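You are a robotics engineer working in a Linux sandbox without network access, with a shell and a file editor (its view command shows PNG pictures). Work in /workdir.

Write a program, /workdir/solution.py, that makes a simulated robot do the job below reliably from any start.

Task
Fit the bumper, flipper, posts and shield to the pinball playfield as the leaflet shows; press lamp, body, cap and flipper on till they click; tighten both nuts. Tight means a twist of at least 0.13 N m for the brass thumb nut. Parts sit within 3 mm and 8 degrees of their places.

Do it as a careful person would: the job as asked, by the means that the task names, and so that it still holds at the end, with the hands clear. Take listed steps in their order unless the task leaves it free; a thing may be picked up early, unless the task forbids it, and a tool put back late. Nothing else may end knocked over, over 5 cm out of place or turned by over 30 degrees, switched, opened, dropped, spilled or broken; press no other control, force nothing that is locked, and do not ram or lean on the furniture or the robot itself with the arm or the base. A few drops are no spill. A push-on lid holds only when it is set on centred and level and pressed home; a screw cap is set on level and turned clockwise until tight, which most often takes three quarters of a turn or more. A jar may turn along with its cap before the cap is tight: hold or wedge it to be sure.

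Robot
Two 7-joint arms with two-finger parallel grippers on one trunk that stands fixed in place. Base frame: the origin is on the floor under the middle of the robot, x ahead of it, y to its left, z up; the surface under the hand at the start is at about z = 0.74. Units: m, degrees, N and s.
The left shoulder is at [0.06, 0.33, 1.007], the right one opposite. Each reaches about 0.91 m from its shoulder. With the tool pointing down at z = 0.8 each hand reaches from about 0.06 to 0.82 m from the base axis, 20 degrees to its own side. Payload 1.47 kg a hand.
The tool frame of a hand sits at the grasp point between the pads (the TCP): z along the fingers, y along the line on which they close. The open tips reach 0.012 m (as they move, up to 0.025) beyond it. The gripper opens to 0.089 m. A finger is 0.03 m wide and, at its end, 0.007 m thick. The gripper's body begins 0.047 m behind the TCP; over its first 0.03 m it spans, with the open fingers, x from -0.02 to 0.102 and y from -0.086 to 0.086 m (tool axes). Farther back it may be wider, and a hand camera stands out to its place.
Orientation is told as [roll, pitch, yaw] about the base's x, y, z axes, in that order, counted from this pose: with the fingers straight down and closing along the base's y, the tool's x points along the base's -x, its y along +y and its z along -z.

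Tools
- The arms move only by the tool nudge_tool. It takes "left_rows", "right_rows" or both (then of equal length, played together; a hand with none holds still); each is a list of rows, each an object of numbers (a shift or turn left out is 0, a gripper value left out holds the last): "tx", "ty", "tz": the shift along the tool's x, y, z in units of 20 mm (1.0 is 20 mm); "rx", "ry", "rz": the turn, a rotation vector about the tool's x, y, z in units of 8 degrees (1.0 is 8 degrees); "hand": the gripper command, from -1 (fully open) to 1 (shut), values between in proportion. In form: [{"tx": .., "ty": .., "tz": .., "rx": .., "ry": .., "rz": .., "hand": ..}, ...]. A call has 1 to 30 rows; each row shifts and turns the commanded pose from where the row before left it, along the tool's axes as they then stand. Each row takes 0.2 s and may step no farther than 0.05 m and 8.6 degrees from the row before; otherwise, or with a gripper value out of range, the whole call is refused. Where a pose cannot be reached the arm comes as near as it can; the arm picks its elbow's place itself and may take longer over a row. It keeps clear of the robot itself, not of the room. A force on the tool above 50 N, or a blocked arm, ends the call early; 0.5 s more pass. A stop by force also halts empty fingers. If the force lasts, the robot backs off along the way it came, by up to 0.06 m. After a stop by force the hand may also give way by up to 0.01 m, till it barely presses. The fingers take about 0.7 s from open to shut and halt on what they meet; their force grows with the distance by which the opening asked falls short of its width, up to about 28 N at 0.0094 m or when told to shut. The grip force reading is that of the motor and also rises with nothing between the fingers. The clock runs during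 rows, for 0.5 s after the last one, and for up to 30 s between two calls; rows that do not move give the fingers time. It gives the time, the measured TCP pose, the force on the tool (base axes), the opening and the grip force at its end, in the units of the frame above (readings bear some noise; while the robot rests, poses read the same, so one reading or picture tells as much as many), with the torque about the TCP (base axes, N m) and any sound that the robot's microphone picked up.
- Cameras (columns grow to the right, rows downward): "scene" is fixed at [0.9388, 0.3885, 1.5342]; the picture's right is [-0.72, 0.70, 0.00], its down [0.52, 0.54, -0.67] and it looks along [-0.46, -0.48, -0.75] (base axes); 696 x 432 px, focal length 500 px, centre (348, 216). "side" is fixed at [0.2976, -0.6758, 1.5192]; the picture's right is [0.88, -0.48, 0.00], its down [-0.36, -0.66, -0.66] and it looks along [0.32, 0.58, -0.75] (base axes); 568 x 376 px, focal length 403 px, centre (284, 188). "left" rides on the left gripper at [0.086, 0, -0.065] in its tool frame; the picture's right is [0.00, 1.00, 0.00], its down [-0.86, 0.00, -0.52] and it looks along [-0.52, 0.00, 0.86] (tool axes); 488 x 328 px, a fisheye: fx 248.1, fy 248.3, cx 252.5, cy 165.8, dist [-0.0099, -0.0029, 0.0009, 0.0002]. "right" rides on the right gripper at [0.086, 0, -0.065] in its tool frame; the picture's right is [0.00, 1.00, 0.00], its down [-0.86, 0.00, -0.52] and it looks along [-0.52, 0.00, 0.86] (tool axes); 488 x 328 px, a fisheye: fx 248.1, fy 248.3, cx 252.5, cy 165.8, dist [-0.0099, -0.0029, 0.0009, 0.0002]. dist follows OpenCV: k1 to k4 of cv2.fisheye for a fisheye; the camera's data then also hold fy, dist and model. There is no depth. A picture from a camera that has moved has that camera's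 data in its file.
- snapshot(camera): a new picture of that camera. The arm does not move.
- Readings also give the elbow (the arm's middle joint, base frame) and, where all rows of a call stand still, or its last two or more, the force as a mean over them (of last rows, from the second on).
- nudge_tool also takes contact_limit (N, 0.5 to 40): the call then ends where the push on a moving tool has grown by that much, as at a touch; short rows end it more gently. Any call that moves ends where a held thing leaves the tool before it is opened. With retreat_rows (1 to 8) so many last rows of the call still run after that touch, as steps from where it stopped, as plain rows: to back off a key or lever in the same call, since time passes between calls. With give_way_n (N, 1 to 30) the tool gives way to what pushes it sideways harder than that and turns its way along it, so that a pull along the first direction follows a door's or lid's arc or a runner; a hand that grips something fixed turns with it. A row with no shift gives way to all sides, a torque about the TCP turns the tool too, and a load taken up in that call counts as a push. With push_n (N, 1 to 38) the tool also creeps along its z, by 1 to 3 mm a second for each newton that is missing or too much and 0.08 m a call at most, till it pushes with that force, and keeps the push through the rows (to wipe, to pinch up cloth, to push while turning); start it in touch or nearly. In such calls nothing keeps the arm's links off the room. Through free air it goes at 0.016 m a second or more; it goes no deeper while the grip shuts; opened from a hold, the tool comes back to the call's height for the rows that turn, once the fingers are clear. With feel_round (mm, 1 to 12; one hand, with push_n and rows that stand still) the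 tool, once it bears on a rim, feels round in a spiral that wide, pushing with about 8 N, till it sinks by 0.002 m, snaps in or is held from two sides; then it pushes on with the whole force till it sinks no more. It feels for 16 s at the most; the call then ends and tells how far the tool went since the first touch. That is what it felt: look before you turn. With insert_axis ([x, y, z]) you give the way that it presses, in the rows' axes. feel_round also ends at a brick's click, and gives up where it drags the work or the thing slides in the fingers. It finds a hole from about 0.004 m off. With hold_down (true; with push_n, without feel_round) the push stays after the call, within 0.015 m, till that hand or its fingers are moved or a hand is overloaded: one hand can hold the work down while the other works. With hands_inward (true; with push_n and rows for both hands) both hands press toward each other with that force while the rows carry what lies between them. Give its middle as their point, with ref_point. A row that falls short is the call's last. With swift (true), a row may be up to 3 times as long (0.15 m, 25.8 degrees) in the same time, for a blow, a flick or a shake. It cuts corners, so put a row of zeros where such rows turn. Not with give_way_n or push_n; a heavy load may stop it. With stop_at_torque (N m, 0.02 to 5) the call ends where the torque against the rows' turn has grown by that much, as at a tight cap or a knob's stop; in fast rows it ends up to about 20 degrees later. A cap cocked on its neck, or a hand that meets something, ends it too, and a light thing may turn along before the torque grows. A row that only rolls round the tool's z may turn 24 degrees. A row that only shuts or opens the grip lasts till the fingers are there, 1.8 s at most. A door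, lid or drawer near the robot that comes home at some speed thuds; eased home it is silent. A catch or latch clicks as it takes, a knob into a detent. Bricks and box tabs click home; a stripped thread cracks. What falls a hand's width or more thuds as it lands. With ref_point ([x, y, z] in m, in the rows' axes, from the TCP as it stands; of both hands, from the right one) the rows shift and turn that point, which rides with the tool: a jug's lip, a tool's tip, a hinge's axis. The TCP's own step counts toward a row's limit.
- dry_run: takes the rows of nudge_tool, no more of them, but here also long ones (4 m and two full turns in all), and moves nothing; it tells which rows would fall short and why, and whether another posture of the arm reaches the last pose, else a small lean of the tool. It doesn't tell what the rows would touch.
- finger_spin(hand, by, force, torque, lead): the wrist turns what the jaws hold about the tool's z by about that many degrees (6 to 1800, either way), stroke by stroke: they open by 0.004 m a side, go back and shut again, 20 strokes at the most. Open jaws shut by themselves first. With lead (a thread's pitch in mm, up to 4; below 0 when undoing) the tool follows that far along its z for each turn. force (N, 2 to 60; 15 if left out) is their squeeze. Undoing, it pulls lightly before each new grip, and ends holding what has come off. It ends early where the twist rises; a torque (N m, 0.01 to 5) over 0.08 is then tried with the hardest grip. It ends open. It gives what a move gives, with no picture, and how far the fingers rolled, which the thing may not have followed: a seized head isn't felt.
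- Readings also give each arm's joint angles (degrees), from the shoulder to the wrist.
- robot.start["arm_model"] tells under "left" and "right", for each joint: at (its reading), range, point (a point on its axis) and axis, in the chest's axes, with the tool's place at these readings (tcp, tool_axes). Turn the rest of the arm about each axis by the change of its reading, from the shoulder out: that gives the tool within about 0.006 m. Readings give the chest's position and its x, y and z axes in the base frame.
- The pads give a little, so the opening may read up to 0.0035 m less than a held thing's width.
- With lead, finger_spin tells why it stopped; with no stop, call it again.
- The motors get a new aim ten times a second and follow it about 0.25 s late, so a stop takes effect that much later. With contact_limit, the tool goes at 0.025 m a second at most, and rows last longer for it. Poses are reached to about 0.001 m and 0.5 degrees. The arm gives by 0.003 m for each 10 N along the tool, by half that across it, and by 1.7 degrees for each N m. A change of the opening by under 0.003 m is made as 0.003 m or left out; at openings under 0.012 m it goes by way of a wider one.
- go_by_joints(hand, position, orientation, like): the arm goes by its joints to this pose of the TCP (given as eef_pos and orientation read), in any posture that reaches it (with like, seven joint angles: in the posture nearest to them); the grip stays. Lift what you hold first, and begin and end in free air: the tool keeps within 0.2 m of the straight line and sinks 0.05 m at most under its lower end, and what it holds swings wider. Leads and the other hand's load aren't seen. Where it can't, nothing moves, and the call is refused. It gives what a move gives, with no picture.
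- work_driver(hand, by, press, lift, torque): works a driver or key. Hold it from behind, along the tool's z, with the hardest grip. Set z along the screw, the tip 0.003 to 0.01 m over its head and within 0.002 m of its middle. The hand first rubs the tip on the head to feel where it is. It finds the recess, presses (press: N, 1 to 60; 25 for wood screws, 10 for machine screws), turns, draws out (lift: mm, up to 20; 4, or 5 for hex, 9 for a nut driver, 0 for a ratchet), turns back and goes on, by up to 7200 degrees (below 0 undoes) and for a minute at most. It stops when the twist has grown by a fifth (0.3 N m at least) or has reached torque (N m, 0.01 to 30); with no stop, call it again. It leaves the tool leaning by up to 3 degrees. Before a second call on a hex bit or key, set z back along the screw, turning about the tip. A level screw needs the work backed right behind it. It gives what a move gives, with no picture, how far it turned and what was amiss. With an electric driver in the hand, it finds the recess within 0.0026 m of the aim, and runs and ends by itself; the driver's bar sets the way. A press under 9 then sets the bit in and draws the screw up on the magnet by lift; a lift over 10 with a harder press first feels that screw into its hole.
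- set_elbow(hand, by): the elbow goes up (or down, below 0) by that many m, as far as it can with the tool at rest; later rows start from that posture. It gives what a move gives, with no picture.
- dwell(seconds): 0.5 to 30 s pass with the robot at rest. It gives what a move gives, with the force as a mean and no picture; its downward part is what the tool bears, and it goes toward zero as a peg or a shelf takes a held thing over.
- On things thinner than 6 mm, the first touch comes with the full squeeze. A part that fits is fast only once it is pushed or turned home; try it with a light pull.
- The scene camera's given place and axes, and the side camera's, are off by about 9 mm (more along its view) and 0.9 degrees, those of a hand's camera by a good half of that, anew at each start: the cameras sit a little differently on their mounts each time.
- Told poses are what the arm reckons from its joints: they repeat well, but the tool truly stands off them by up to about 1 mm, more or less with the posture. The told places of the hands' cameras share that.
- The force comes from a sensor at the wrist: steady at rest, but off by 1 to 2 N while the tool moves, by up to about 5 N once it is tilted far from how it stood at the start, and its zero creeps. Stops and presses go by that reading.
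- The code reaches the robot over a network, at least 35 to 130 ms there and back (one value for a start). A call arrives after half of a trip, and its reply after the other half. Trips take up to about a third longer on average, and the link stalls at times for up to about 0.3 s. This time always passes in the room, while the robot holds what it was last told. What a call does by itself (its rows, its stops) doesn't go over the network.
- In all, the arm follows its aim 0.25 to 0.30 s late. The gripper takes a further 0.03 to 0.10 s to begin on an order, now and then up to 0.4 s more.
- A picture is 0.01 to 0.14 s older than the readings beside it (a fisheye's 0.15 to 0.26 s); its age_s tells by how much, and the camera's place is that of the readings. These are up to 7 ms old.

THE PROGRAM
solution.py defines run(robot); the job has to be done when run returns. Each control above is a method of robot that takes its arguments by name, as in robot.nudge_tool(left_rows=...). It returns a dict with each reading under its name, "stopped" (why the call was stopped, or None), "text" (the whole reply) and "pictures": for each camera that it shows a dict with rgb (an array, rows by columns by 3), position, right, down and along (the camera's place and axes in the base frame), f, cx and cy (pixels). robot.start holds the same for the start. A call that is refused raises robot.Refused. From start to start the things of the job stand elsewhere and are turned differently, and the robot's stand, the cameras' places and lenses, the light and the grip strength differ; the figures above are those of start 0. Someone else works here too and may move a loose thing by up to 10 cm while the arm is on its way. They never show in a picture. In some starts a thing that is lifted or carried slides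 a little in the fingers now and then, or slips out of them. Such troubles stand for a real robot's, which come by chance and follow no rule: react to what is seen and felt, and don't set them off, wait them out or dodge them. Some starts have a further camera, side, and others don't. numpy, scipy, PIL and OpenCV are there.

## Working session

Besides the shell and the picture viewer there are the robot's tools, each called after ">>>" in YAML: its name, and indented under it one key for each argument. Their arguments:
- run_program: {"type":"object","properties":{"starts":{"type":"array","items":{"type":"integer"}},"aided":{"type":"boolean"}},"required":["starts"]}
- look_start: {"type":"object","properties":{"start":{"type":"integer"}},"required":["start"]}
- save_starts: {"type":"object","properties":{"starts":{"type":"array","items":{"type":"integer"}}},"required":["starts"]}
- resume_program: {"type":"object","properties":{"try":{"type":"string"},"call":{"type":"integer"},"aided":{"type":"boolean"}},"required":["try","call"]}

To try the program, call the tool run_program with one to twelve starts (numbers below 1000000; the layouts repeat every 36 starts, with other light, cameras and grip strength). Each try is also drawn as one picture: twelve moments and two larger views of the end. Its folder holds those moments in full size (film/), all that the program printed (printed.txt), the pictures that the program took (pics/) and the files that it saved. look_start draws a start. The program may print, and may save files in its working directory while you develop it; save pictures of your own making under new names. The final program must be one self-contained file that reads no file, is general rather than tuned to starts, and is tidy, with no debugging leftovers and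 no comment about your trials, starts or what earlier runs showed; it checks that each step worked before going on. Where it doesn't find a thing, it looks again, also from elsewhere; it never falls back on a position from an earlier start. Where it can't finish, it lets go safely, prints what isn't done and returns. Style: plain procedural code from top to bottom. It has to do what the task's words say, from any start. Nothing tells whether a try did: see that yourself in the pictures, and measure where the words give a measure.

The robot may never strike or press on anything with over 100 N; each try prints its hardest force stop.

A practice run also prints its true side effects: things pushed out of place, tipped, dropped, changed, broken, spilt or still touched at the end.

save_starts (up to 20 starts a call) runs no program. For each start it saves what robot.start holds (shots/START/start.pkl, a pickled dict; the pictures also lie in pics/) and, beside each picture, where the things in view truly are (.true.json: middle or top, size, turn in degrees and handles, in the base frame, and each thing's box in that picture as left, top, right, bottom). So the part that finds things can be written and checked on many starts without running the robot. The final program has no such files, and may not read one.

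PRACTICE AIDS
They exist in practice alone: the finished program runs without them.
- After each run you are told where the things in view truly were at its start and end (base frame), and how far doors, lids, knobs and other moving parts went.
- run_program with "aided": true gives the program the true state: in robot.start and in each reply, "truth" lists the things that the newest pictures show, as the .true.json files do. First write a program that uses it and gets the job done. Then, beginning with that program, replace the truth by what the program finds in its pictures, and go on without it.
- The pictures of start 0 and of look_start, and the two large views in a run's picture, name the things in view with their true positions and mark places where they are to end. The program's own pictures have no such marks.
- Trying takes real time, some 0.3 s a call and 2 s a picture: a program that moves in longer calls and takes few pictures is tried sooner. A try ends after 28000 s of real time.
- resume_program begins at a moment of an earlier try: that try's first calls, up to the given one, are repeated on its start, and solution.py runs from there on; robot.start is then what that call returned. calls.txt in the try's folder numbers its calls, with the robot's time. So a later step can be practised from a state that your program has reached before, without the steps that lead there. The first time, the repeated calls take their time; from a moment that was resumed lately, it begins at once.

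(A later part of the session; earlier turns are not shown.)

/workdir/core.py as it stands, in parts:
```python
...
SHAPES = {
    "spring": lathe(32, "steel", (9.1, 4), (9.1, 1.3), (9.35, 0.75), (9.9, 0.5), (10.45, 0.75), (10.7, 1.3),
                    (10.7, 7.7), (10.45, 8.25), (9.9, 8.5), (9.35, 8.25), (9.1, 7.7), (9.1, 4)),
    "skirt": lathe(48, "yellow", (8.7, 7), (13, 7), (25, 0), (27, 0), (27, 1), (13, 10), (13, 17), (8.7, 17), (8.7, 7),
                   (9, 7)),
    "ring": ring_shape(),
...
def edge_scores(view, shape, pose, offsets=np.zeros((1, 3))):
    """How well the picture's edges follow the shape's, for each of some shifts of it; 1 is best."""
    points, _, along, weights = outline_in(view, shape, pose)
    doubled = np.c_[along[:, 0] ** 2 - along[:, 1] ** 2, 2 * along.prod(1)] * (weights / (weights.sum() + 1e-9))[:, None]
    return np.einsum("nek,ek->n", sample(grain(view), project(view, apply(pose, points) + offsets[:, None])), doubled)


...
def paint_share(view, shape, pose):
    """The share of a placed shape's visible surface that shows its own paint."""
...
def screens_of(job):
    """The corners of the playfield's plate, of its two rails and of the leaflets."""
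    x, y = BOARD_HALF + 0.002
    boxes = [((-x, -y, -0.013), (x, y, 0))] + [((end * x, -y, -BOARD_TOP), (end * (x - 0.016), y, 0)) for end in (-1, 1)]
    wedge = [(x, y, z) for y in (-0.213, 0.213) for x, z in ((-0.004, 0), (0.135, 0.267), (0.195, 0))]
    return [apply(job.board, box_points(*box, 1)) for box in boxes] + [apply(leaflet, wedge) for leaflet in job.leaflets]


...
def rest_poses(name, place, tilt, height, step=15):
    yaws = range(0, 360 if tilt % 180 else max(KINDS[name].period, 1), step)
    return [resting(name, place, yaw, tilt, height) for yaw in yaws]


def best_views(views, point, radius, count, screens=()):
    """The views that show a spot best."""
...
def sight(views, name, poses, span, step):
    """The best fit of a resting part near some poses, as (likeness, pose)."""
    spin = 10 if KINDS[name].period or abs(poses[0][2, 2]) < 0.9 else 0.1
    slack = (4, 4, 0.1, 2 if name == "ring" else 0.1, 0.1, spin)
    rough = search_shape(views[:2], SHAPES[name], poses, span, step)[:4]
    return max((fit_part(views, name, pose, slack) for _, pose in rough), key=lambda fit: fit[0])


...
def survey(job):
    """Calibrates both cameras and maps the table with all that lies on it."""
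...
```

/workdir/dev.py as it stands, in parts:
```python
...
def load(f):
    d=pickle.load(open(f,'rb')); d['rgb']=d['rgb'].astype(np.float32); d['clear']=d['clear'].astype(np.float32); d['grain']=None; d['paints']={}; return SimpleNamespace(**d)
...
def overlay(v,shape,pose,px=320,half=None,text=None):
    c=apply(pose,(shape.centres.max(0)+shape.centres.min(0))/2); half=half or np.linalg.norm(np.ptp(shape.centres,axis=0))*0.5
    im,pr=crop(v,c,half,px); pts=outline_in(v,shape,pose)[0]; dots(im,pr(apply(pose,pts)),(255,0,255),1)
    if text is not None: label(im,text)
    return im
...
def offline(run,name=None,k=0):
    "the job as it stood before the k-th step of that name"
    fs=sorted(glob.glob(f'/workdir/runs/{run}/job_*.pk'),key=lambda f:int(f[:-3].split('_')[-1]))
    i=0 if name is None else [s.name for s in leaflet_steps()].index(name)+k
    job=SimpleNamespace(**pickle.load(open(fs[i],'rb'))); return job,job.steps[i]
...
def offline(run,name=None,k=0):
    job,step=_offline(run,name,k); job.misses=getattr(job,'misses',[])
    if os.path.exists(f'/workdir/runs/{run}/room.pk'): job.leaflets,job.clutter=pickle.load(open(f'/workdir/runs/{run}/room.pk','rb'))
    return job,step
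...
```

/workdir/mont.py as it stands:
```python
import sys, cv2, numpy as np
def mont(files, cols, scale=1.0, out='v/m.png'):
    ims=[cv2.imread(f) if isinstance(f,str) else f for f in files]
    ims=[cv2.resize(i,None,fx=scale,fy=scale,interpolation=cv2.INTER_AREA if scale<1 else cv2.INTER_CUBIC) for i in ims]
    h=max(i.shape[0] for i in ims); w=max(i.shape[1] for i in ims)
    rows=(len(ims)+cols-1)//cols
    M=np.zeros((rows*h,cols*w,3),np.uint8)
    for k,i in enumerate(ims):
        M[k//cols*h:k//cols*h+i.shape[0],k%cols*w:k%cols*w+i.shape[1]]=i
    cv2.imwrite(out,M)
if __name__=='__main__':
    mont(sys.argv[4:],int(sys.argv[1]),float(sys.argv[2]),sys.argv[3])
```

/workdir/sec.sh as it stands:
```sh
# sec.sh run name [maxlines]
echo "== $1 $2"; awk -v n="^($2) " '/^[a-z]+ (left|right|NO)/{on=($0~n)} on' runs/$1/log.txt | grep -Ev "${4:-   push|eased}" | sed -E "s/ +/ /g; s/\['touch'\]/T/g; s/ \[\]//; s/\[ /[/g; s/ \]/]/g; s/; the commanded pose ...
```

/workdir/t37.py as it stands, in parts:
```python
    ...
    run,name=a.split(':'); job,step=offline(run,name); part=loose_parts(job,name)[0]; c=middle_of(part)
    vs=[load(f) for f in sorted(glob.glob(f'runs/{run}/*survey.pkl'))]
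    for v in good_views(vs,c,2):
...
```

>>> run_program:
  starts: [1,2,4,5,6,7,33,18,19,20,21,24]
  aided: true

```text
start 1: the program ran to its end; ended at 1725 s after 973 calls; force stops 0; side effects: none; picture: runs/023_start1/film.png
truly, at the start (base frame, m): pinball playfield piece middle [0.684, 0.064, 0.775], turned -82.0 degrees; skirt spring middle [0.426, 0.18, 0.744], turned 33.0 degrees; yellow bumper skirt middle [0.483, 0.448, 0.748], turned 91.0 degrees; kicker ring middle [0.637, 0.273, 0.753], turned 111.0 degrees; green star post middle [0.522, -0.245, 0.752], turned -72.0 degrees; green star post middle [0.505, 0.063, 0.752], turned -57.0 degrees; green star post middle [0.657, -0.146, 0.752], turned -1.0 degrees; orange slingshot shield middle [0.8, -0.128, 0.759], turned -98.0 degrees; orange bumper lamp middle [0.61, 0.4, 0.746], turned 160.0 degrees; white bumper body middle [0.477, 0.246, 0.755], turned -13.0 degrees; red bumper cap middle [0.526, 0.132, 0.75], turned -157.0 degrees; flipper bat middle [0.794, -0.226, 0.751], turned 106.0 degrees; brass thumb nut middle [0.881, -0.238, 0.746], turned 13.0 degrees; brass thumb nut middle [0.524, -0.154, 0.746], turned 135.0 degrees
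truly, at the end (base frame, m): pinball playfield piece middle [0.682, 0.06, 0.775], turned -83.0 degrees; skirt spring middle [0.692, 0.134, 0.778], turned -156.0 degrees; yellow bumper skirt middle [0.692, 0.134, 0.785], turned 54.0 degrees; kicker ring middle [0.691, 0.133, 0.782], turned 97.0 degrees; green star post middle [0.746, 0.01, 0.786], turned -49.0 degrees; green star post middle [0.757, -0.039, 0.786], turned -91.0 degrees; green star post middle [0.712, -0.039, 0.786], turned 6.0 degrees; orange slingshot shield middle [0.732, -0.017, 0.799], turned -83.0 degrees; orange bumper lamp middle [0.692, 0.134, 0.812], turned 83.0 degrees; white bumper body middle [0.692, 0.134, 0.811], turned -7.0 degrees; red bumper cap middle [0.692, 0.134, 0.83], turned 150.0 degrees; flipper bat middle [0.644, -0.011, 0.787], turned -82.0 degrees; brass thumb nut middle [0.757, -0.039, 0.807], turned 16.0 degrees; brass thumb nut middle [0.712, -0.039, 0.807], turned -92.0 degrees; red player middle [0.46, 0.679, 0.75], turned -85.0 degrees; cracked player middle [0.55, 0.566, 0.75], turned -85.0 degrees
All parts are fitted.

start 2: the program ran to its end; ended at 2094 s after 1159 calls; force stops 0; side effects: none; picture: runs/023_start2/film.png
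truly, at the start (base frame, m): pinball playfield piece middle [0.666, -0.028, 0.775], turned -90.0 degrees; skirt spring middle [0.566, 0.237, 0.744], turned -98.0 degrees; yellow bumper skirt middle [0.49, 0.14, 0.748], turned 148.0 degrees; kicker ring middle [0.651, 0.369, 0.753], turned -156.0 degrees; green star post middle [0.493, 0.001, 0.752], turned -126.0 degrees; green star post middle [0.826, -0.21, 0.752], turned -134.0 degrees; green star post middle [0.585, -0.352, 0.752], turned 96.0 degrees; orange slingshot shield middle [0.756, -0.269, 0.759], turned -69.0 degrees; orange bumper lamp middle [0.538, 0.316, 0.746], turned -89.0 degrees; white bumper body middle [0.499, -0.121, 0.755], turned -9.0 degrees; red bumper cap middle [0.586, 0.153, 0.75], turned -173.0 degrees; flipper bat middle [0.644, -0.229, 0.751], turned -145.0 degrees; brass thumb nut middle [0.549, -0.235, 0.746], turned 95.0 degrees; brass thumb nut middle [0.717, -0.355, 0.746], turned 104.0 degrees; drilled oak block middle [0.722, 0.227, 0.749], turned -85.0 degrees; cracked player middle [0.564, 0.457, 0.75], turned -85.0 degrees
truly, at the end (base frame, m): pinball playfield piece middle [0.664, -0.029, 0.775], turned -91.0 degrees; yellow bumper skirt middle [0.685, 0.043, 0.785], turned 148.0 degrees; kicker ring middle [0.684, 0.043, 0.782], turned -91.0 degrees; green star post middle [0.681, -0.131, 0.786], turned -151.0 degrees; green star post middle [0.725, -0.137, 0.786], turned 134.0 degrees; green star post middle [0.721, -0.087, 0.786], turned 80.0 degrees; orange slingshot shield middle [0.704, -0.111, 0.799], turned -91.0 degrees; white bumper body middle [0.685, 0.043, 0.811], turned 5.0 degrees; red bumper cap middle [0.685, 0.043, 0.83], turned -24.0 degrees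; flipper bat middle [0.618, -0.094, 0.787], turned -90.0 degrees; brass thumb nut middle [0.725, -0.137, 0.807], turned 31.0 degrees; brass thumb nut middle [0.681, -0.131, 0.807], turned -10.0 degrees; red player middle [0.474, 0.57, 0.75], turned -85.0 degrees; red player middle [0.554, 0.577, 0.75], turned -85.0 degrees
All parts are fitted.

start 4: the program ran to its end; ended at 2151 s after 1167 calls; force stops 0; side effects: pop body on the floor; picture: runs/023_start4/film.png
truly, at the start (base frame, m): pinball playfield piece middle [0.539, 0.176, 0.775], turned 101.0 degrees; skirt spring middle [0.425, 0.137, 0.744], turned 110.0 degrees; yellow bumper skirt middle [0.446, 0.373, 0.748], turned -177.0 degrees; kicker ring middle [0.685, 0.439, 0.753], turned 115.0 degrees; green star post middle [0.755, 0.096, 0.752], turned 1.0 degrees; green star post middle [0.693, 0.045, 0.752], turned 58.0 degrees; green star post middle [0.602, -0.109, 0.752], turned -47.0 degrees; orange slingshot shield middle [0.783, -0.031, 0.759], turned -82.0 degrees; orange bumper lamp middle [0.778, 0.4, 0.746], turned -36.0 degrees; white bumper body middle [0.697, 0.166, 0.755], turned 153.0 degrees; red bumper cap middle [0.615, 0.529, 0.75], turned 65.0 degrees; flipper bat middle [0.669, -0.032, 0.751], turned -139.0 degrees; brass thumb nut middle [0.436, -0.03, 0.746], turned 127.0 degrees; brass thumb nut middle [0.477, -0.136, 0.746], turned -12.0 degrees
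truly, at the end (base frame, m): pinball playfield piece middle [0.538, 0.177, 0.775], turned 100.0 degrees; yellow bumper skirt middle [0.532, 0.103, 0.785], turned 161.0 degrees; kicker ring middle [0.53, 0.103, 0.782], turned 100.0 degrees; green star post middle [0.459, 0.273, 0.786], turned 56.0 degrees; green star post middle [0.503, 0.275, 0.786], turned 84.0 degrees; green star post middle [0.471, 0.224, 0.786], turned -6.0 degrees; orange slingshot shield middle [0.485, 0.252, 0.799], turned 100.0 degrees; orange bumper lamp middle [0.531, 0.103, 0.812], turned -9.0 degrees; white bumper body middle [1.027, -0.037, 0.019], turned 3.0 degrees; red bumper cap middle [0.52, 0.093, 0.82], turned 54.0 degrees; flipper bat middle [0.573, 0.25, 0.787], turned 101.0 degrees; brass thumb nut middle [0.459, 0.273, 0.807], turned 145.0 degrees; brass thumb nut middle [0.503, 0.274, 0.807], turned 8.0 degrees; cracked player middle [0.476, 0.663, 0.75], turned -81.0 degrees; red player middle [0.379, 0.769, 0.75], turned -81.0 degrees; red player middle [0.458, 0.782, 0.75], turned -81.0 degrees
Not done: body, cap

start 5: the program ran to its end; ended at 1668 s after 932 calls; force stops 0; side effects: none; picture: runs/023_start5/film.png
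truly, at the start (base frame, m): pinball playfield piece middle [0.598, -0.087, 0.775], turned -104.0 degrees; skirt spring middle [0.471, -0.003, 0.744], turned 86.0 degrees; yellow bumper skirt middle [0.583, 0.168, 0.748], turned 78.0 degrees; kicker ring middle [0.672, 0.15, 0.753], turned -158.0 degrees; green star post middle [0.508, 0.081, 0.752], turned 61.0 degrees; green star post middle [0.393, -0.19, 0.752], turned 4.0 degrees; green star post middle [0.364, -0.303, 0.752], turned 40.0 degrees; orange slingshot shield middle [0.533, -0.327, 0.759], turned -107.0 degrees; orange bumper lamp middle [0.511, 0.14, 0.746], turned 58.0 degrees; white bumper body middle [0.497, 0.271, 0.755], turned 114.0 degrees; red bumper cap middle [0.745, -0.094, 0.75], turned -175.0 degrees; flipper bat middle [0.418, -0.109, 0.751], turned 151.0 degrees; brass thumb nut middle [0.451, -0.231, 0.746], turned -77.0 degrees; brass thumb nut middle [0.614, -0.383, 0.746], turned 9.0 degrees; round oak rest middle [0.537, -0.335, 0.749], turned -107.0 degrees
truly, at the end (base frame, m): pinball playfield piece middle [0.591, -0.086, 0.775], turned -104.0 degrees; skirt spring middle [0.628, -0.021, 0.778], turned -29.0 degrees; yellow bumper skirt middle [0.628, -0.021, 0.785], turned 64.0 degrees; kicker ring middle [0.626, -0.02, 0.782], turned 76.0 degrees; green star post middle [0.633, -0.156, 0.786], turned 77.0 degrees; green star post middle [0.625, -0.206, 0.786], turned -4.0 degrees; green star post middle [0.584, -0.19, 0.786], turned 56.0 degrees; orange slingshot shield middle [0.61, -0.176, 0.799], turned -104.0 degrees; orange bumper lamp middle [0.627, -0.021, 0.812], turned 75.0 degrees; white bumper body middle [0.627, -0.021, 0.811], turned 31.0 degrees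; red bumper cap middle [0.627, -0.021, 0.83], turned -129.0 degrees; flipper bat middle [0.53, -0.139, 0.787], turned -103.0 degrees; brass thumb nut middle [0.625, -0.206, 0.807], turned 97.0 degrees; brass thumb nut middle [0.584, -0.19, 0.807], turned 6.0 degrees
All parts are fitted.

start 6: the program ran to its end; ended at 6257 s after 2533 calls; force stops 0; side effects: pop ring on the floor; picture: runs/023_start6/film.png
truly, at the start (base frame, m): pinball playfield piece middle [0.621, -0.053, 0.775], turned -84.0 degrees; skirt spring middle [0.461, 0.023, 0.744], turned 88.0 degrees; yellow bumper skirt middle [0.461, 0.153, 0.748], turned -90.0 degrees; kicker ring middle [0.643, 0.185, 0.753], turned -98.0 degrees; green star post middle [0.49, -0.014, 0.752], turned 92.0 degrees; green star post middle [0.477, -0.281, 0.752], turned 93.0 degrees; green star post middle [0.817, -0.204, 0.752], turned 61.0 degrees; orange slingshot shield middle [0.764, -0.28, 0.759], turned -115.0 degrees; orange bumper lamp middle [0.767, 0.073, 0.746], turned -139.0 degrees; white bumper body middle [0.538, 0.186, 0.755], turned 159.0 degrees; red bumper cap middle [0.584, 0.287, 0.75], turned 114.0 degrees; flipper bat middle [0.555, -0.266, 0.751], turned -37.0 degrees; brass thumb nut middle [0.642, -0.285, 0.746], turned 156.0 degrees; brass thumb nut middle [0.805, -0.373, 0.746], turned -19.0 degrees; round oak rest middle [0.767, -0.289, 0.749], turned -115.0 degrees; drilled oak block middle [0.746, 0.233, 0.749], turned -89.0 degrees
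truly, at the end (base frame, m): pinball playfield piece middle [0.612, -0.063, 0.775], turned -81.0 degrees; skirt spring middle [0.621, 0.012, 0.778], turned 99.0 degrees; yellow bumper skirt middle [0.621, 0.011, 0.785], turned -104.0 degrees; kicker ring middle [0.693, -0.029, 0.013], turned -139.0 degrees; green star post middle [0.645, -0.161, 0.786], turned -76.0 degrees; green star post middle [0.69, -0.161, 0.786], turned 14.0 degrees; green star post middle [0.678, -0.112, 0.786], turned 98.0 degrees; orange slingshot shield middle [0.665, -0.139, 0.799], turned -81.0 degrees; orange bumper lamp middle [0.621, 0.011, 0.812], turned -26.0 degrees; white bumper body middle [0.621, 0.011, 0.811], turned 136.0 degrees; red bumper cap middle [0.621, 0.011, 0.83], turned 132.0 degrees; flipper bat middle [0.577, -0.135, 0.787], turned -81.0 degrees; brass thumb nut middle [0.646, -0.161, 0.807], turned 19.0 degrees; brass thumb nut middle [0.69, -0.16, 0.807], turned 122.0 degrees; red player middle [0.518, 0.59, 0.75], turned -89.0 degrees
Not done: ring

start 7: the program ran to its end; ended at 1264 s after 795 calls; force stops 0; side effects: none; picture: runs/023_start7/film.png
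truly, at the start (base frame, m): pinball playfield piece middle [0.672, -0.077, 0.775], turned -93.0 degrees; skirt spring middle [0.588, 0.121, 0.744], turned 80.0 degrees; yellow bumper skirt middle [0.703, 0.3, 0.748], turned 134.0 degrees; kicker ring middle [0.669, 0.148, 0.753], turned -57.0 degrees; green star post middle [0.532, 0.017, 0.752], turned -109.0 degrees; green star post middle [0.781, -0.07, 0.752], turned -88.0 degrees; green star post middle [0.666, -0.342, 0.752], turned -149.0 degrees; orange slingshot shield middle [0.74, -0.293, 0.759], turned -95.0 degrees; orange bumper lamp middle [0.675, 0.228, 0.746], turned 78.0 degrees; white bumper body middle [0.558, 0.208, 0.755], turned -77.0 degrees; red bumper cap middle [0.81, -0.011, 0.75], turned 173.0 degrees; flipper bat middle [0.517, -0.067, 0.751], turned 35.0 degrees; brass thumb nut middle [0.813, -0.324, 0.746], turned -87.0 degrees; brass thumb nut middle [0.602, -0.301, 0.746], turned 128.0 degrees; drilled oak block middle [0.78, 0.183, 0.749], turned -93.0 degrees
truly, at the end (base frame, m): pinball playfield piece middle [0.67, -0.078, 0.775], turned -94.0 degrees; skirt spring middle [0.694, -0.008, 0.778], turned 62.0 degrees; yellow bumper skirt middle [0.695, -0.008, 0.785], turned 99.0 degrees; kicker ring middle [0.696, -0.008, 0.782], turned 86.0 degrees; green star post middle [0.681, -0.181, 0.786], turned -126.0 degrees; green star post middle [0.725, -0.19, 0.786], turned -77.0 degrees; green star post middle [0.724, -0.14, 0.786], turned -138.0 degrees; orange slingshot shield middle [0.705, -0.164, 0.799], turned -94.0 degrees; orange bumper lamp middle [0.695, -0.008, 0.812], turned 87.0 degrees; white bumper body middle [0.695, -0.008, 0.811], turned 103.0 degrees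; red bumper cap middle [0.695, -0.008, 0.83], turned 170.0 degrees; flipper bat middle [0.619, -0.141, 0.787], turned -93.0 degrees; brass thumb nut middle [0.725, -0.19, 0.807], turned -92.0 degrees; brass thumb nut middle [0.681, -0.181, 0.807], turned 120.0 degrees
All parts are fitted.

start 33: the program ran to its end; ended at 2661 s after 1415 calls; force stops 0; side effects: none; picture: runs/023_start33/film.png
truly, at the start (base frame, m): pinball playfield piece middle [0.698, 0.113, 0.775], turned -79.0 degrees; skirt spring middle [0.803, 0.41, 0.744], turned -48.0 degrees; yellow bumper skirt middle [0.476, 0.385, 0.748], turned -150.0 degrees; kicker ring middle [0.544, 0.187, 0.753], turned 102.0 degrees; green star post middle [0.55, 0.123, 0.752], turned -11.0 degrees; green star post middle [0.547, -0.09, 0.752], turned 49.0 degrees; green star post middle [0.58, 0.047, 0.752], turned -15.0 degrees; orange slingshot shield middle [0.853, 0.026, 0.759], turned -80.0 degrees; orange bumper lamp middle [0.821, 0.25, 0.746], turned -107.0 degrees; white bumper body middle [0.516, 0.063, 0.755], turned -165.0 degrees; red bumper cap middle [0.556, 0.289, 0.75], turned -99.0 degrees; flipper bat middle [0.633, -0.104, 0.751], turned 53.0 degrees; brass thumb nut middle [0.699, -0.191, 0.746], turned 25.0 degrees; brass thumb nut middle [0.831, -0.179, 0.746], turned -125.0 degrees
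truly, at the end (base frame, m): pinball playfield piece middle [0.659, 0.107, 0.775], turned -72.0 degrees; yellow bumper skirt middle [0.655, 0.181, 0.785], turned -177.0 degrees; kicker ring middle [0.654, 0.181, 0.782], turned 108.0 degrees; green star post middle [0.752, 0.024, 0.786], turned 52.0 degrees; green star post middle [0.733, 0.07, 0.786], turned 82.0 degrees; green star post middle [0.709, 0.016, 0.786], turned -27.0 degrees; orange slingshot shield middle [0.524, 0.236, 0.741], turned -150.0 degrees; white bumper body middle [0.655, 0.182, 0.811], turned -146.0 degrees; red bumper cap middle [0.655, 0.182, 0.83], turned -111.0 degrees; flipper bat middle [0.636, 0.03, 0.787], turned -71.0 degrees; brass thumb nut middle [0.708, 0.016, 0.804], turned 143.0 degrees; brass thumb nut middle [0.712, 0.015, 0.817], turned -84.0 degrees; red player middle [0.453, 0.704, 0.75], turned -79.0 degrees; cracked player middle [0.555, 0.602, 0.75], turned -79.0 degrees
Not done: shield, nut

start 18: the program ran to its end; ended at 1051 s after 624 calls; force stops 0; side effects: none; picture: runs/023_start18/film.png
truly, at the start (base frame, m): pinball playfield piece middle [0.654, 0.068, 0.775], turned -100.0 degrees; skirt spring middle [0.459, 0.031, 0.744], turned -172.0 degrees; yellow bumper skirt middle [0.597, 0.355, 0.748], turned -39.0 degrees; kicker ring middle [0.52, 0.268, 0.753], turned -4.0 degrees; green star post middle [0.793, 0.114, 0.752], turned -13.0 degrees; green star post middle [0.494, -0.048, 0.752], turned -11.0 degrees; green star post middle [0.467, -0.182, 0.752], turned -112.0 degrees; orange slingshot shield middle [0.59, -0.197, 0.759], turned -126.0 degrees; orange bumper lamp middle [0.827, 0.047, 0.746],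 turned 50.0 degrees; white bumper body middle [0.493, 0.108, 0.755], turned 150.0 degrees; red bumper cap middle [0.572, 0.475, 0.75], turned -109.0 degrees; flipper bat middle [0.733, -0.205, 0.751], turned -23.0 degrees; brass thumb nut middle [0.594, -0.275, 0.746], turned -129.0 degrees; brass thumb nut middle [0.761, -0.13, 0.746], turned 61.0 degrees; round oak rest middle [0.591, -0.206, 0.749], turned -126.0 degrees; drilled oak block middle [0.756, 0.315, 0.749], turned -92.0 degrees
truly, at the end (base frame, m): pinball playfield piece middle [0.653, 0.068, 0.775], turned -100.0 degrees; skirt spring middle [0.685, 0.136, 0.778], turned -167.0 degrees; yellow bumper skirt middle [0.686, 0.135, 0.785], turned -51.0 degrees; kicker ring middle [0.685, 0.135, 0.782], turned 80.0 degrees; green star post middle [0.696, -0.049, 0.786], turned 6.0 degrees; green star post middle [0.653, -0.035, 0.786], turned -22.0 degrees; green star post middle [0.7, 0.0, 0.786], turned -92.0 degrees; orange slingshot shield middle [0.679, -0.021, 0.799], turned -100.0 degrees; orange bumper lamp middle [0.686, 0.136, 0.812], turned -147.0 degrees; white bumper body middle [0.686, 0.136, 0.811], turned 169.0 degrees; red bumper cap middle [0.686, 0.136, 0.83], turned -134.0 degrees; flipper bat middle [0.596, 0.012, 0.787], turned -100.0 degrees; brass thumb nut middle [0.653, -0.035, 0.807], turned -128.0 degrees; brass thumb nut middle [0.695, -0.049, 0.807], turned 63.0 degrees
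All parts are fitted.

start 19: the program ran to its end; ended at 973 s after 641 calls; force stops 0; side effects: none; picture: runs/023_start19/film.png
truly, at the start (base frame, m): pinball playfield piece middle [0.604, -0.04, 0.775], turned -108.0 degrees; skirt spring middle [0.543, 0.222, 0.744], turned -31.0 degrees; yellow bumper skirt middle [0.459, -0.002, 0.748], turned -66.0 degrees; kicker ring middle [0.626, 0.175, 0.753], turned 47.0 degrees; green star post middle [0.498, 0.083, 0.752], turned 0.0 degrees; green star post middle [0.444, -0.186, 0.752], turned 126.0 degrees; green star post middle [0.396, -0.181, 0.752], turned 132.0 degrees; orange slingshot shield middle [0.566, -0.257, 0.759], turned -106.0 degrees; orange bumper lamp middle [0.82, 0.05, 0.746], turned 73.0 degrees; white bumper body middle [0.558, 0.3, 0.755], turned -24.0 degrees; red bumper cap middle [0.689, 0.296, 0.75], turned 71.0 degrees; flipper bat middle [0.376, -0.303, 0.751], turned -99.0 degrees; brass thumb nut middle [0.432, -0.368, 0.746], turned 45.0 degrees; brass thumb nut middle [0.654, -0.303, 0.746], turned -155.0 degrees; round oak rest middle [0.57, -0.264, 0.749], turned -106.0 degrees; drilled oak block middle [0.759, 0.181, 0.749], turned -104.0 degrees
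truly, at the end (base frame, m): pinball playfield piece middle [0.603, -0.041, 0.775], turned -109.0 degrees; skirt spring middle [0.645, 0.021, 0.778], turned -50.0 degrees; yellow bumper skirt middle [0.645, 0.022, 0.785], turned -54.0 degrees; kicker ring middle [0.646, 0.021, 0.782], turned 71.0 degrees; green star post middle [0.639, -0.114, 0.786], turned -4.0 degrees; green star post middle [0.587, -0.143, 0.786], turned 138.0 degrees; green star post middle [0.626, -0.162, 0.786], turned 113.0 degrees; orange slingshot shield middle [0.613, -0.132, 0.799], turned -108.0 degrees; orange bumper lamp middle [0.645, 0.021, 0.812], turned -64.0 degrees; white bumper body middle [0.645, 0.021, 0.811], turned -57.0 degrees; red bumper cap middle [0.645, 0.021, 0.83], turned 37.0 degrees; flipper bat middle [0.538, -0.088, 0.787], turned -109.0 degrees; brass thumb nut middle [0.627, -0.163, 0.807], turned 10.0 degrees; brass thumb nut middle [0.587, -0.143, 0.807], turned -178.0 degrees
All parts are fitted.

start 20: the program ran to its end; ended at 1047 s after 661 calls; force stops 0; side effects: none; picture: runs/023_start20/film.png
truly, at the start (base frame, m): pinball playfield piece middle [0.638, -0.018, 0.775], turned -88.0 degrees; skirt spring middle [0.867, 0.249, 0.744], turned 110.0 degrees; yellow bumper skirt middle [0.465, 0.198, 0.748], turned -53.0 degrees; kicker ring middle [0.7, 0.401, 0.753], turned -96.0 degrees; green star post middle [0.503, -0.229, 0.752], turned -103.0 degrees; green star post middle [0.486, -0.356, 0.752], turned -161.0 degrees; green star post middle [0.801, -0.117, 0.752], turned -94.0 degrees; orange slingshot shield middle [0.687, -0.253, 0.759], turned -102.0 degrees; orange bumper lamp middle [0.57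, 0.201, 0.746], turned -13.0 degrees; white bumper body middle [0.483, -0.044, 0.755], turned -35.0 degrees; red bumper cap middle [0.592, 0.313, 0.75], turned -138.0 degrees; flipper bat middle [0.598, -0.239, 0.751], turned -88.0 degrees; brass thumb nut middle [0.723, -0.365, 0.746], turned 166.0 degrees; brass thumb nut middle [0.907, -0.343, 0.746], turned 4.0 degrees; drilled oak block middle [0.722, 0.251, 0.749], turned -88.0 degrees; round oak rest middle [0.692, -0.261, 0.749], turned -102.0 degrees
truly, at the end (base frame, m): pinball playfield piece middle [0.635, -0.019, 0.775], turned -89.0 degrees; skirt spring middle [0.654, 0.054, 0.778], turned -2.0 degrees; yellow bumper skirt middle [0.654, 0.053, 0.785], turned -67.0 degrees; kicker ring middle [0.652, 0.053, 0.782], turned -89.0 degrees; green star post middle [0.694, -0.075, 0.786], turned -84.0 degrees; green star post middle [0.656, -0.12, 0.786], turned -145.0 degrees; green star post middle [0.7, -0.126, 0.786], turned -77.0 degrees; orange slingshot shield middle [0.678, -0.101, 0.799], turned -89.0 degrees; orange bumper lamp middle [0.654, 0.053, 0.812], turned -77.0 degrees; white bumper body middle [0.654, 0.053, 0.811], turned -20.0 degrees; red bumper cap middle [0.654, 0.053, 0.83], turned -167.0 degrees; flipper bat middle [0.591, -0.086, 0.787], turned -88.0 degrees; brass thumb nut middle [0.656, -0.121, 0.807], turned 164.0 degrees; brass thumb nut middle [0.7, -0.125, 0.807], turned 61.0 degrees; red player middle [0.488, 0.604, 0.75], turned -88.0 degrees
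All parts are fitted.

start 21: the program ran to its end; ended at 1202 s after 779 calls; force stops 0; side effects: none; picture: runs/023_start21/film.png
truly, at the start (base frame, m): pinball playfield piece middle [0.652, 0.128, 0.775], turned -78.0 degrees; skirt spring middle [0.501, 0.021, 0.744], turned 69.0 degrees; yellow bumper skirt middle [0.43, 0.265, 0.748], turned -144.0 degrees; kicker ring middle [0.654, 0.4, 0.766], turned -98.0 degrees; green star post middle [0.662, -0.238, 0.752], turned 32.0 degrees; green star post middle [0.444, 0.072, 0.752], turned 119.0 degrees; green star post middle [0.681, -0.053, 0.752], turned -101.0 degrees; orange slingshot shield middle [0.679, -0.155, 0.759], turned -94.0 degrees; orange bumper lamp middle [0.482, 0.083, 0.746], turned 131.0 degrees; white bumper body middle [0.526, 0.328, 0.755], turned -84.0 degrees; red bumper cap middle [0.435, 0.176, 0.75], turned -158.0 degrees; flipper bat middle [0.501, -0.161, 0.751], turned 149.0 degrees; brass thumb nut middle [0.777, -0.057, 0.746], turned 101.0 degrees; brass thumb nut middle [0.775, -0.163, 0.746], turned 26.0 degrees; drilled oak block middle [0.652, 0.378, 0.749], turned -98.0 degrees; cracked player middle [0.496, 0.593, 0.75], turned -81.0 degrees
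truly, at the end (base frame, m): pinball playfield piece middle [0.647, 0.128, 0.775], turned -81.0 degrees; skirt spring middle [0.655, 0.202, 0.778], turned 69.0 degrees; yellow bumper skirt middle [0.655, 0.202, 0.785], turned -149.0 degrees; kicker ring middle [0.655, 0.203, 0.782], turned -82.0 degrees; green star post middle [0.681, 0.03, 0.786], turned 56.0 degrees; green star post middle [0.725, 0.031, 0.786], turned 53.0 degrees; green star post middle [0.713, 0.079, 0.786], turned -62.0 degrees; orange slingshot shield middle [0.7, 0.052, 0.799], turned -81.0 degrees; orange bumper lamp middle [0.655, 0.202, 0.812], turned 66.0 degrees; white bumper body middle [0.655, 0.202, 0.811], turned -104.0 degrees; red bumper cap middle [0.655, 0.202, 0.83], turned -168.0 degrees; flipper bat middle [0.612, 0.056, 0.787], turned -81.0 degrees; brass thumb nut middle [0.725, 0.031, 0.807], turned 61.0 degrees; brass thumb nut middle [0.681, 0.03, 0.807], turned 3.0 degrees; red player middle [0.398, 0.699, 0.75], turned -81.0 degrees; cracked player middle [0.496, 0.593, 0.75], turned -81.0 degrees
All parts are fitted.

start 24: the program ran to its end; ended at 970 s after 616 calls; force stops 0; side effects: none; picture: runs/023_start24/film.png
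truly, at the start (base frame, m): pinball playfield piece middle [0.675, 0.054, 0.775], turned 92.0 degrees; skirt spring middle [0.605, 0.225, 0.744], turned -114.0 degrees; yellow bumper skirt middle [0.514, 0.265, 0.748], turned -19.0 degrees; kicker ring middle [0.621, 0.472, 0.753], turned -67.0 degrees; green star post middle [0.792, -0.155, 0.752], turned -1.0 degrees; green star post middle [0.575, -0.149, 0.752], turned -61.0 degrees; green star post middle [0.539, 0.032, 0.752], turned -23.0 degrees; orange slingshot shield middle [0.645, -0.152, 0.759], turned -71.0 degrees; orange bumper lamp middle [0.533, 0.092, 0.746], turned 8.0 degrees; white bumper body middle [0.573, 0.375, 0.755], turned 11.0 degrees; red bumper cap middle [0.624, 0.289, 0.75], turned 179.0 degrees; flipper bat middle [0.526, -0.042, 0.751], turned 49.0 degrees; brass thumb nut middle [0.807, -0.001, 0.746], turned -149.0 degrees; brass thumb nut middle [0.661, -0.266, 0.746], turned -124.0 degrees; drilled oak block middle [0.779, 0.342, 0.749], turned -90.0 degrees; cracked player middle [0.639, 0.584, 0.75], turned -90.0 degrees
truly, at the end (base frame, m): pinball playfield piece middle [0.676, 0.055, 0.775], turned 92.0 degrees; skirt spring middle [0.658, -0.017, 0.778], turned -52.0 degrees; yellow bumper skirt middle [0.658, -0.017, 0.785], turned -32.0 degrees; kicker ring middle [0.656, -0.017, 0.782], turned 92.0 degrees; green star post middle [0.61, 0.161, 0.786], turned 31.0 degrees; green star post middle [0.654, 0.157, 0.786], turned -31.0 degrees; green star post middle [0.616, 0.112, 0.786], turned -66.0 degrees; orange slingshot shield middle [0.633, 0.138, 0.799], turned 92.0 degrees; orange bumper lamp middle [0.658, -0.017, 0.812], turned -72.0 degrees;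 white bumper body middle [0.658, -0.017, 0.811], turned -17.0 degrees; red bumper cap middle [0.658, -0.017, 0.83], turned 150.0 degrees; flipper bat middle [0.72, 0.123, 0.787], turned 92.0 degrees; brass thumb nut middle [0.61, 0.161, 0.807], turned -136.0 degrees; brass thumb nut middle [0.655, 0.157, 0.807], turned -83.0 degrees
All parts are fitted.
```

```bash
cd /workdir; f(){ grep -E "TUMBLE|STAGE|NO PLAN|found|doubt|MISS|FAILED|thud|refused|slid|set down" runs/023_start$1/log.txt | tail -n +15 | sed -E "s/ +/ /g; s/\[ /[/g; s/ \]/]/g" | cut -c1-115; }; echo == 4; f 4 | head -22; echo == 6; f 6 | head -14; echo == 33; sh sec.sh 023_start33 shield 36
```

```text
== 4
 doubt ring 0.28 [0.456 0.144 0.782] 1
 doubt ring 0.33 [0.702 0.446 0.764] 57
 doubt ring 0.28 [0.456 0.144 0.782] 1
 doubt ring 0.33 [0.702 0.446 0.764] 57
 doubt ring 0.28 [0.456 0.144 0.782] 1
 found ring 0.33 [0.702 0.446 0.764] 57 
 found spring 0.51 [0.425 0.136 0.744] 0 
 MISS False 0.0399
 found skirt 0.84 [0.403 0.347 0.747] 0 true [-0.6 1.1 -0.5] tilt 0
TUMBLE body left STAGE c3.0 w48/62 az60 t-20 > az64 t70 tilt 0>90
 set down [-195.5 60.2 3.1] F [0.1 0.2 -0.2] op 0.0476 []
 found body 0.67 [0.509 0.011 0.764] 55 true [-0.6 -0.8 0.5] tilt 54
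TUMBLE body left STAGE c6.6 w48/62 az-68 t-20 > az62 t70 tilt 55>145
 set down [-201.6 64.3 18.5] F [0.5 -0.1 -0.4] op 0.0479 []
 found body 0.71 [0.493 -0.063 0.747] 180 true [-0.3 -0.7 0.3] tilt 180
body right STAGE c8.6 w48/62 az15 t-36 > az-0 t54 tilt 180>90 t 518.7 n 285
 refused [54. 49. -3. 60. -23. 88. 56.] [80. 55. -6. 57. -54. 66. 100.]
 refused [54. 49. -3. 60. -23. 88. 56.] [80. 55. -6. 57. -54. 66. 100.]
 refused [74. -2. 3. 119. 0. 63. 100.] [80. 55. -6. 57. -54. 66. 100.]
 refused [74. -2. 3. 119. 0. 63. 100.] [80. 55. -6. 57. -54. 66. 100.]
 set down [19.2 385.7 4.8] F [0.7 -0.4 2.] op 0.0479 ['touch']
 !! 307 ['heard: thud']
== 6
 found spring 0.55 [0.461 0.023 0.745] 0 
TUMBLE ring left STAGE c9.8 w74/88 az-12 t-20 > az45 t80 tilt 56>156
 set down [-193.6 -112.9 38.5] F [-0.1 0.1 -0.3] op 0.0739 []
 found ring 0.56 [0.47 0.106 0.742] 179 
ring left STAGE c15.4 w71/78 az-133 t-36 > az17 t75 tilt 179>68 t 277.8 n 158
 MISS False 0.0787
 found ring 0.56 [0.49 0.157 0.742] 180 true [-0.4 -0.5 0.1] tilt 180
ring left STAGE c14.6 w71/85 az-137 t-36 > az13 t76 tilt 180>68 t 318.5 n 172
 set down [84.2 -178.2 -6.] F [-0.3 0.1 -0.3] op 0.0703 []
 !! 189 ['heard: thud, thud, thud']
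 doubt ring 0.15 [0.745 -0.285 0.782] 1
 doubt ring 0.14 [0.773 -0.284 0.774] 34
 doubt ring 0.2 [0.652 -0.06 0.816] 2
 doubt ring 0.16 [0.589 -0.148 0.798] 56
== 33
== 023_start33 shield
shield NO PLAN t 586.9 n 388
 found shield 0.8 [0.86 0.021 0.761] 0 true [0.4 -0.1 -0.6] tilt 0
shield NO PLAN t 614.6 n 397
 board 38 0.88 [-0.4 -0.7 0. 0. 0. 0.2]
 !! 405 ['stopped in row 6 (left hand): the held thing left the tool
 slid [115.2 20.3 37.8] F [-0.3 -0.4 0.2] op 0.0046 ['stopped in row 6 (left hand): the held thing left the tool
 board 90 0.91 [2.6 18.5 -0.6 0. 0. 2.1]
 found shield 0.8 [0.86 0.021 0.761] 0 true [0.3 -0.1 -0.5] tilt 0
shield NO PLAN t 670.4 n 419
 board 41 0.93 [-0.5 -0.4 0. -0. 0. 0.]
 !! 427 ['stopped in row 8 (left hand): the held thing left the tool
 slid [112.5 17.8 37.9] F [-1. -2. 0.2] op 0.0046 ['stopped in row 8 (left hand): the held thing left the tool
 board 104 0.97 [4. 17.8 -0.1 0. 0. 2.5]
 found shield 0.8 [0.86 0.021 0.761] 0 true [0.4 -0. -0.5] tilt 0
shield NO PLAN t 725.5 n 441
 board 41 0.91 [-0.6 -0.4 0. -0. 0. 0.1]
 !! 449 ['stopped in row 7 (left hand): the held thing left the tool
 slid [109.8 24.9 38.2] F [0.9 -0.5 -3.3] op 0.0046 ['stopped in row 7 (left hand): the held thing left the tool
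 board 116 0.9 [5. 15.6 0.1 -0. 0. 3.4]
 found shield 0.8 [0.86 0.021 0.761] 0 true [0.4 -0.1 -0.5] tilt 0
shield NO PLAN t 783.1 n 463
 board 41 0.93 [-0.6 -0.1 0. -0. 0. 0.1]
 !! 471 ['stopped in row 8 (left hand): the held thing left the tool
 slid [109.6 16.4 36.] F [-0.5 -1.1 0.2] op 0.0046 ['stopped in row 8 (left hand): the held thing left the tool
 board 94 0.98 [5.1 17.9 -0.1 0. 0. 2.]
 found shield 0.8 [0.86 0.021 0.761] 0 true [0.2 0. -0.6] tilt 0
shield NO PLAN t 840.2 n 485
 board 61 0.91 [-0.2 -0.3 0.1 0. -0. 0.1]
 slid [105.5 9.7 37.4] F [2.7 0.2 0.5] op 0.0486
 board 163 0.85 [-0.1 2. 0.6 0. 0. -1.]
 found shield 0.79 [0.86 0.021 0.761] 0 true [0.4 -0. -0.5] tilt 0
shield NO PLAN t 893.6 n 506
 found shield 0.8 [0.86 0.021 0.761] 0 true [0.3 -0.1 -0.5] tilt 0
shield NO PLAN t 932.9 n 514
 found shield 0.8 [0.86 0.021 0.761] 0 true [0.3 -0. -0.5] tilt 0
shield NO PLAN t 974.2 n 522
```

```bash
cd /workdir && sed -n '184,191p' runs/023_start6/calls.txt | cut -c1-200; echo; grep -ih "refus" runs/02[23]_*/calls.txt | cut -c1-330 | head -4; sh sec.sh 023_start33 shield 80 | tail -n +38 | cut -c1-140; grep -E "TUMBLE|STAGE|NO PLAN|MISS|FAILED|thud|refused|found.*true" runs/023_start[1257]/log.txt | sed -E "s/runs.023_start//; s/.log.txt//; s/ +/ /g; s/ c[0-9.]+ w[0-9/]+//; s/az-?[0-9]+ //g; s/ t [0-9.]+ n.*//; s/(left|right) STAGE//; s/\[[^]]*\] (-?[0-9]+) true/\1/" | cut -c1-70 | paste - - 
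```

```text
184 357.6 s go_by_joints
185 359.4 s nudge_tool
186 364.2 s nudge_tool
187 364.9 s nudge_tool
188 365.9 s nudge_tool
189 367.1 s nudge_tool
190 368.7 s nudge_tool
191 371.4 s go_by_joints

 found shield 0.77 [0.86 0.021 0.761] 0 true [0.2 -0.2 -0.6] tilt 0
shield right STAGE rough c12.7 w56/82 az43 t57 > az-17 t57 tilt 0>0 t 1013.7 n 530
 resight 0.74 [-0.1 -0.1 -0. -0. -0. -0.]
 set down [-196.6 -109.3 -34.8] F [0.2 0.7 -0.1] op 0.0178 T
 doubt shield 0.54 [0.521 0.228 0.743] 0
 doubt shield 0.31 [0.529 0.234 0.758] 180
 doubt shield 0.38 [0.521 0.228 0.743] 0
 doubt shield 0.22 [0.77 0.38 0.74] 180
 doubt shield 0.71 [0.521 0.228 0.743] 0
 doubt shield 0.26 [0.514 0.22 0.758] 180
 doubt shield 0.55 [0.521 0.228 0.743] 0
 doubt shield 0.18 [0.527 0.226 0.758] 180
 doubt shield 0.55 [0.521 0.228 0.743] 0
 doubt shield 0.21 [0.524 0.223 0.758] 180
 board 282 1.0 [-0. 0.7 -0.1 -0. 0. -0.1]
 board 282 0.98 [0.2 -0.5 -0.3 0. -0. 0.1]
 doubt shield 0.55 [0.521 0.228 0.743] 0
 doubt shield 0.24 [0.535 0.23 0.758] 180
 found shield 0.55 [0.521 0.228 0.743] 0 true [-0.6 0.2 -0.4] tilt 0
FAILED shield
1:TUMBLE spring  t-29 > t61 tilt 0>90	1: found spring 0.58 0 [ 0.8 -0.5 -0.1] tilt 0
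1:TUMBLE skirt NO PLAN	1:TUMBLE body  t-20 > t70 tilt 0>90
1: found body 0.7 55 [-0.1 0.4 0.2] tilt 55	1:body  t29 > t-27 tilt 55>0
1: found body 0.77 0 [ 0.1 0.6 -0.6] tilt 0	1:TUMBLE flipper  t-28 > t62 tilt 0>90
1: found flipper 0.57 92 [0. 0.1 0.1] tilt 90	1:flipper  t-28 > t63 tilt 92>0
1: found flipper 0.87 0 [ 0.1 0.4 -0.2] tilt 0	1:TUMBLE post  t-28 > t61 tilt 0>90
1: found post 0.54 90 [ 0. -1.5 -0.4] tilt 94	1:post  t64 > t-26 tilt 90>0
1: found post 0.65 0 [0.1 0.3 0. ] tilt 0	1:TUMBLE nut  t-29 > t61 tilt 0>90
1: found nut 0.57 0 [ 0.8 0.3 -0.5] tilt 0	2:TUMBLE ring  t-29 > t72 tilt 57>157
2:ring  t-36 > t76 tilt 180>68	2: found ring 0.39 57 [ 0.2 0.5 -0.4] tilt 57
2:TUMBLE cap  t-36 > t84 tilt 0>120	2: found cap 0.71 180 [-0. 0.3 -0.1] tilt 180
2:cap  t-36 > t76 tilt 180>68	2: found cap 0.89 0 [-0.4 -0.9 -0. ] tilt 0
2:TUMBLE flipper  t-10 > t80 tilt 0>90	2: found flipper 0.73 90 [-1.2 2.7 0.1] tilt 90
2:TUMBLE flipper  t-29 > t61 tilt 90>180	2: MISS False 0.0889
2: found flipper 0.64 91 [-0.7 -0.1 0.3] tilt 90	2:flipper  t57 > t-34 tilt 91>0
2: found flipper 0.83 0 [-0.1 -0.7 -0.2] tilt 0	2:TUMBLE post  t-29 > t62 tilt 0>90
2: found post 0.54 90 [ 0.7 -1.5 -0. ] tilt 94	2:TUMBLE post  t-20 > t70 tilt 0>90
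2: found post 0.61 90 [ 0.7 -1.5 -0.2] tilt 94	2:post  t64 > t-26 tilt 90>0
2: found post 0.65 0 [-1.1 -0. 0. ] tilt 0	2:post  t-29 > t61 tilt 90>0
2: found post 0.63 0 [-0.5 -0.3 0.1] tilt 0	2:TUMBLE nut  t-29 > t62 tilt 0>90
2: found nut 0.45 90 [0.6 0.1 0. ] tilt 90	2:TUMBLE nut  t-29 > t62 tilt 0>90
2: found nut 0.37 90 [-0.6 0.1 -0.2] tilt 90	2:nut  t64 > t-26 tilt 90>0
2: MISS False 0.0341	2: found nut 0.46 90 [ 0.8 0.1 -0. ] tilt 90
2:nut  t-28 > t62 tilt 90>0	2: found nut 0.49 0 [-0. -0.3 -0.5] tilt 0
2:nut  t64 > t-26 tilt 90>0	2: found nut 0.78 0 [-0.6 0.4 -0.5] tilt 0
5:TUMBLE spring  t-28 > t61 tilt 0>90	5: found spring 0.58 0 [ 0.8 0.9 -0. ] tilt 0
5:TUMBLE skirt NO PLAN	5:TUMBLE body  t-10 > t80 tilt 0>90
5: found body 0.77 55 [ 0.5 -0.7 0.3] tilt 54	5:body  t29 > t-26 tilt 55>0
5: found body 0.78 0 [ 0.1 -0.4 -0.6] tilt 0	5:TUMBLE flipper  t-28 > t62 tilt 0>90
5: found flipper 0.56 109 [-0.5 2.1 0.3] tilt 90	5:flipper  rough t0 > t0 tilt 109>109
5: found flipper 0.66 91 [-0.4 -0.3 -0.5] tilt 90	5:flipper  t-29 > t63 tilt 91>0
5: found flipper 0.81 0 [-0.8 -0.1 -0.2] tilt 0	5:TUMBLE post  t-29 > t62 tilt 0>90
5: found post 0.52 90 [-0.4 -1.5 -0.4] tilt 94	5:post  t64 > t-26 tilt 90>0
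5: found post 0.62 0 [-0.2 0.1 0. ] tilt 0	5:TUMBLE nut  t-28 > t62 tilt 0>90
5: found nut 0.43 90 [-0. 0.1 0. ] tilt 90	5:nut  t-20 > t70 tilt 90>0
5: found nut 0.57 0 [ 0.3 -0.2 -0.5] tilt 0	7:TUMBLE body  t-10 > t80 tilt 0>90
7: found body 0.8 0 [-0.6 0.7 -0.5] tilt 0	7:TUMBLE body  t-20 > t70 tilt 0>90
7: found body 0.81 55 [-0.4 -0.4 -0.3] tilt 54	7:body  t-36 > t19 tilt 55>0
7: found body 0.76 0 [-0. -0.1 -0.6] tilt 0	7:TUMBLE cap NO PLAN
7: MISS False 0.0288	7: found post 0.63 0 [ 0.9 -0.2 0.1] tilt 0
7:TUMBLE shield  t-29 > t87 tilt 0>115	7:shield  t64 > t-48 tilt 180>68
7: found shield 0.76 0 [ 0.6 -0. -0.6] tilt 0	
```

```bash
cd /workdir && for d in runs/02[23]_*; do grep -m1 "found ring" $d/log.txt | awk -v d=${d##*_start} '{printf "%s:%s/%s ", d, $3, $NF}'; done; echo; cat t50.py; ls runs/023_start4/*.pkl | sed -n '19,28p' | tr '\n' ' '; cat > t58.py <<'E'
from dev import *
ims=[]
for run,P in (('023_start4',[(0.702,0.446,57),(0.456,0.144,0)]),('022_start23',[(0.825,0.168,57)])):
    vs=[load(f) for f in sorted(glob.glob(f'runs/{run}/*survey.pkl'))]
    job,_=offline(run)
    for x,y,t in P:
        near=best_views(vs,np.array((x,y,0.764)),0.028,3,screens_of(job))
        s,p=sight(near,'ring',rest_poses('ring',np.array((x,y)),t,0.0),0.01,0.002)
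        for v in near: ims.append(overlay(v,SHAPES['ring'],p,300,text=f"{s:.2f} {edge_scores(v,SHAPES['ring'],p)[0]:.2f} {paint_share(v,SHAPES['ring'],p):.2f}"))
mont(ims,4)
E
python3 t58.py
```

```text
15:0.38/57 23:0.33/56 26:0.41/57 27:0.39/57 28:0.38/57 29:0.37/57 30:0.45/57 31:0.37/57 32:0.49/34 33:0.52/57 34:0.45/57 35:0.42/57 1:0.53/57 18:0.47/57 19:0.45/56 2:0.48/57 20:0.4/57 21:0.55/3 24:0.35/57 33:0.52/57 4:0.33/57 5:0.45/57 6:0.43/56 7:0.56/57 
from dev import *
import builtins; builtins.note=lambda *a:None
ims=[]
for arg in sys.argv[1:]:
    d,k,n=arg.split(':'); fs=sorted(glob.glob(f'runs/{d}/*_close.pkl')); i=[os.path.basename(f)[:3] for f in fs].index(k); vs=[load(f) for f in fs[i:i+2]]
    job,_=offline(d); job.board=vs[0].board
    c=min((np.array(t['centre']) for t in vs[1].truth if KIND.get(t['name'])==n),key=lambda c:np.linalg.norm(project(vs[0],c)-(250,130)))
    job.parts=[p for p in job.parts if np.linalg.norm(middle_of(p)-c)>0.02 and (p.name!=n or KINDS[n].count>1)]
    if not missing(job,n): job.parts=[p for p in job.parts if p.name!=n]
    t0=time.time(); S=sorted(spot_parts(job,vs,n,True),key=lambda p:-p.score)
    print(arg,*[f'{p.score:.2f}/{np.linalg.norm(middle_of(p)-c)*1e3:.0f}mm/{tilt_of(p.pose):.0f}' for p in S[:5]],f'{time.time()-t0:.0f}s')
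    for v in vs: ims.append(overlay(v,SHAPES[n],S[0].pose,200,text=f'{d[4:]} {n} {S[0].score:.2f}'))
mont(ims,6)
runs/023_start4/019__survey.pkl runs/023_start4/020__survey.pkl runs/023_start4/021__close.pkl runs/023_start4/022__close.pkl runs/023_start4/023__close.pkl runs/023_start4/024__close.pkl runs/023_start4/025__close.pkl runs/023_start4/026__close.pkl runs/023_start4/027_spring_pre.pkl runs/023_start4/028_spring_hov.pkl 
```

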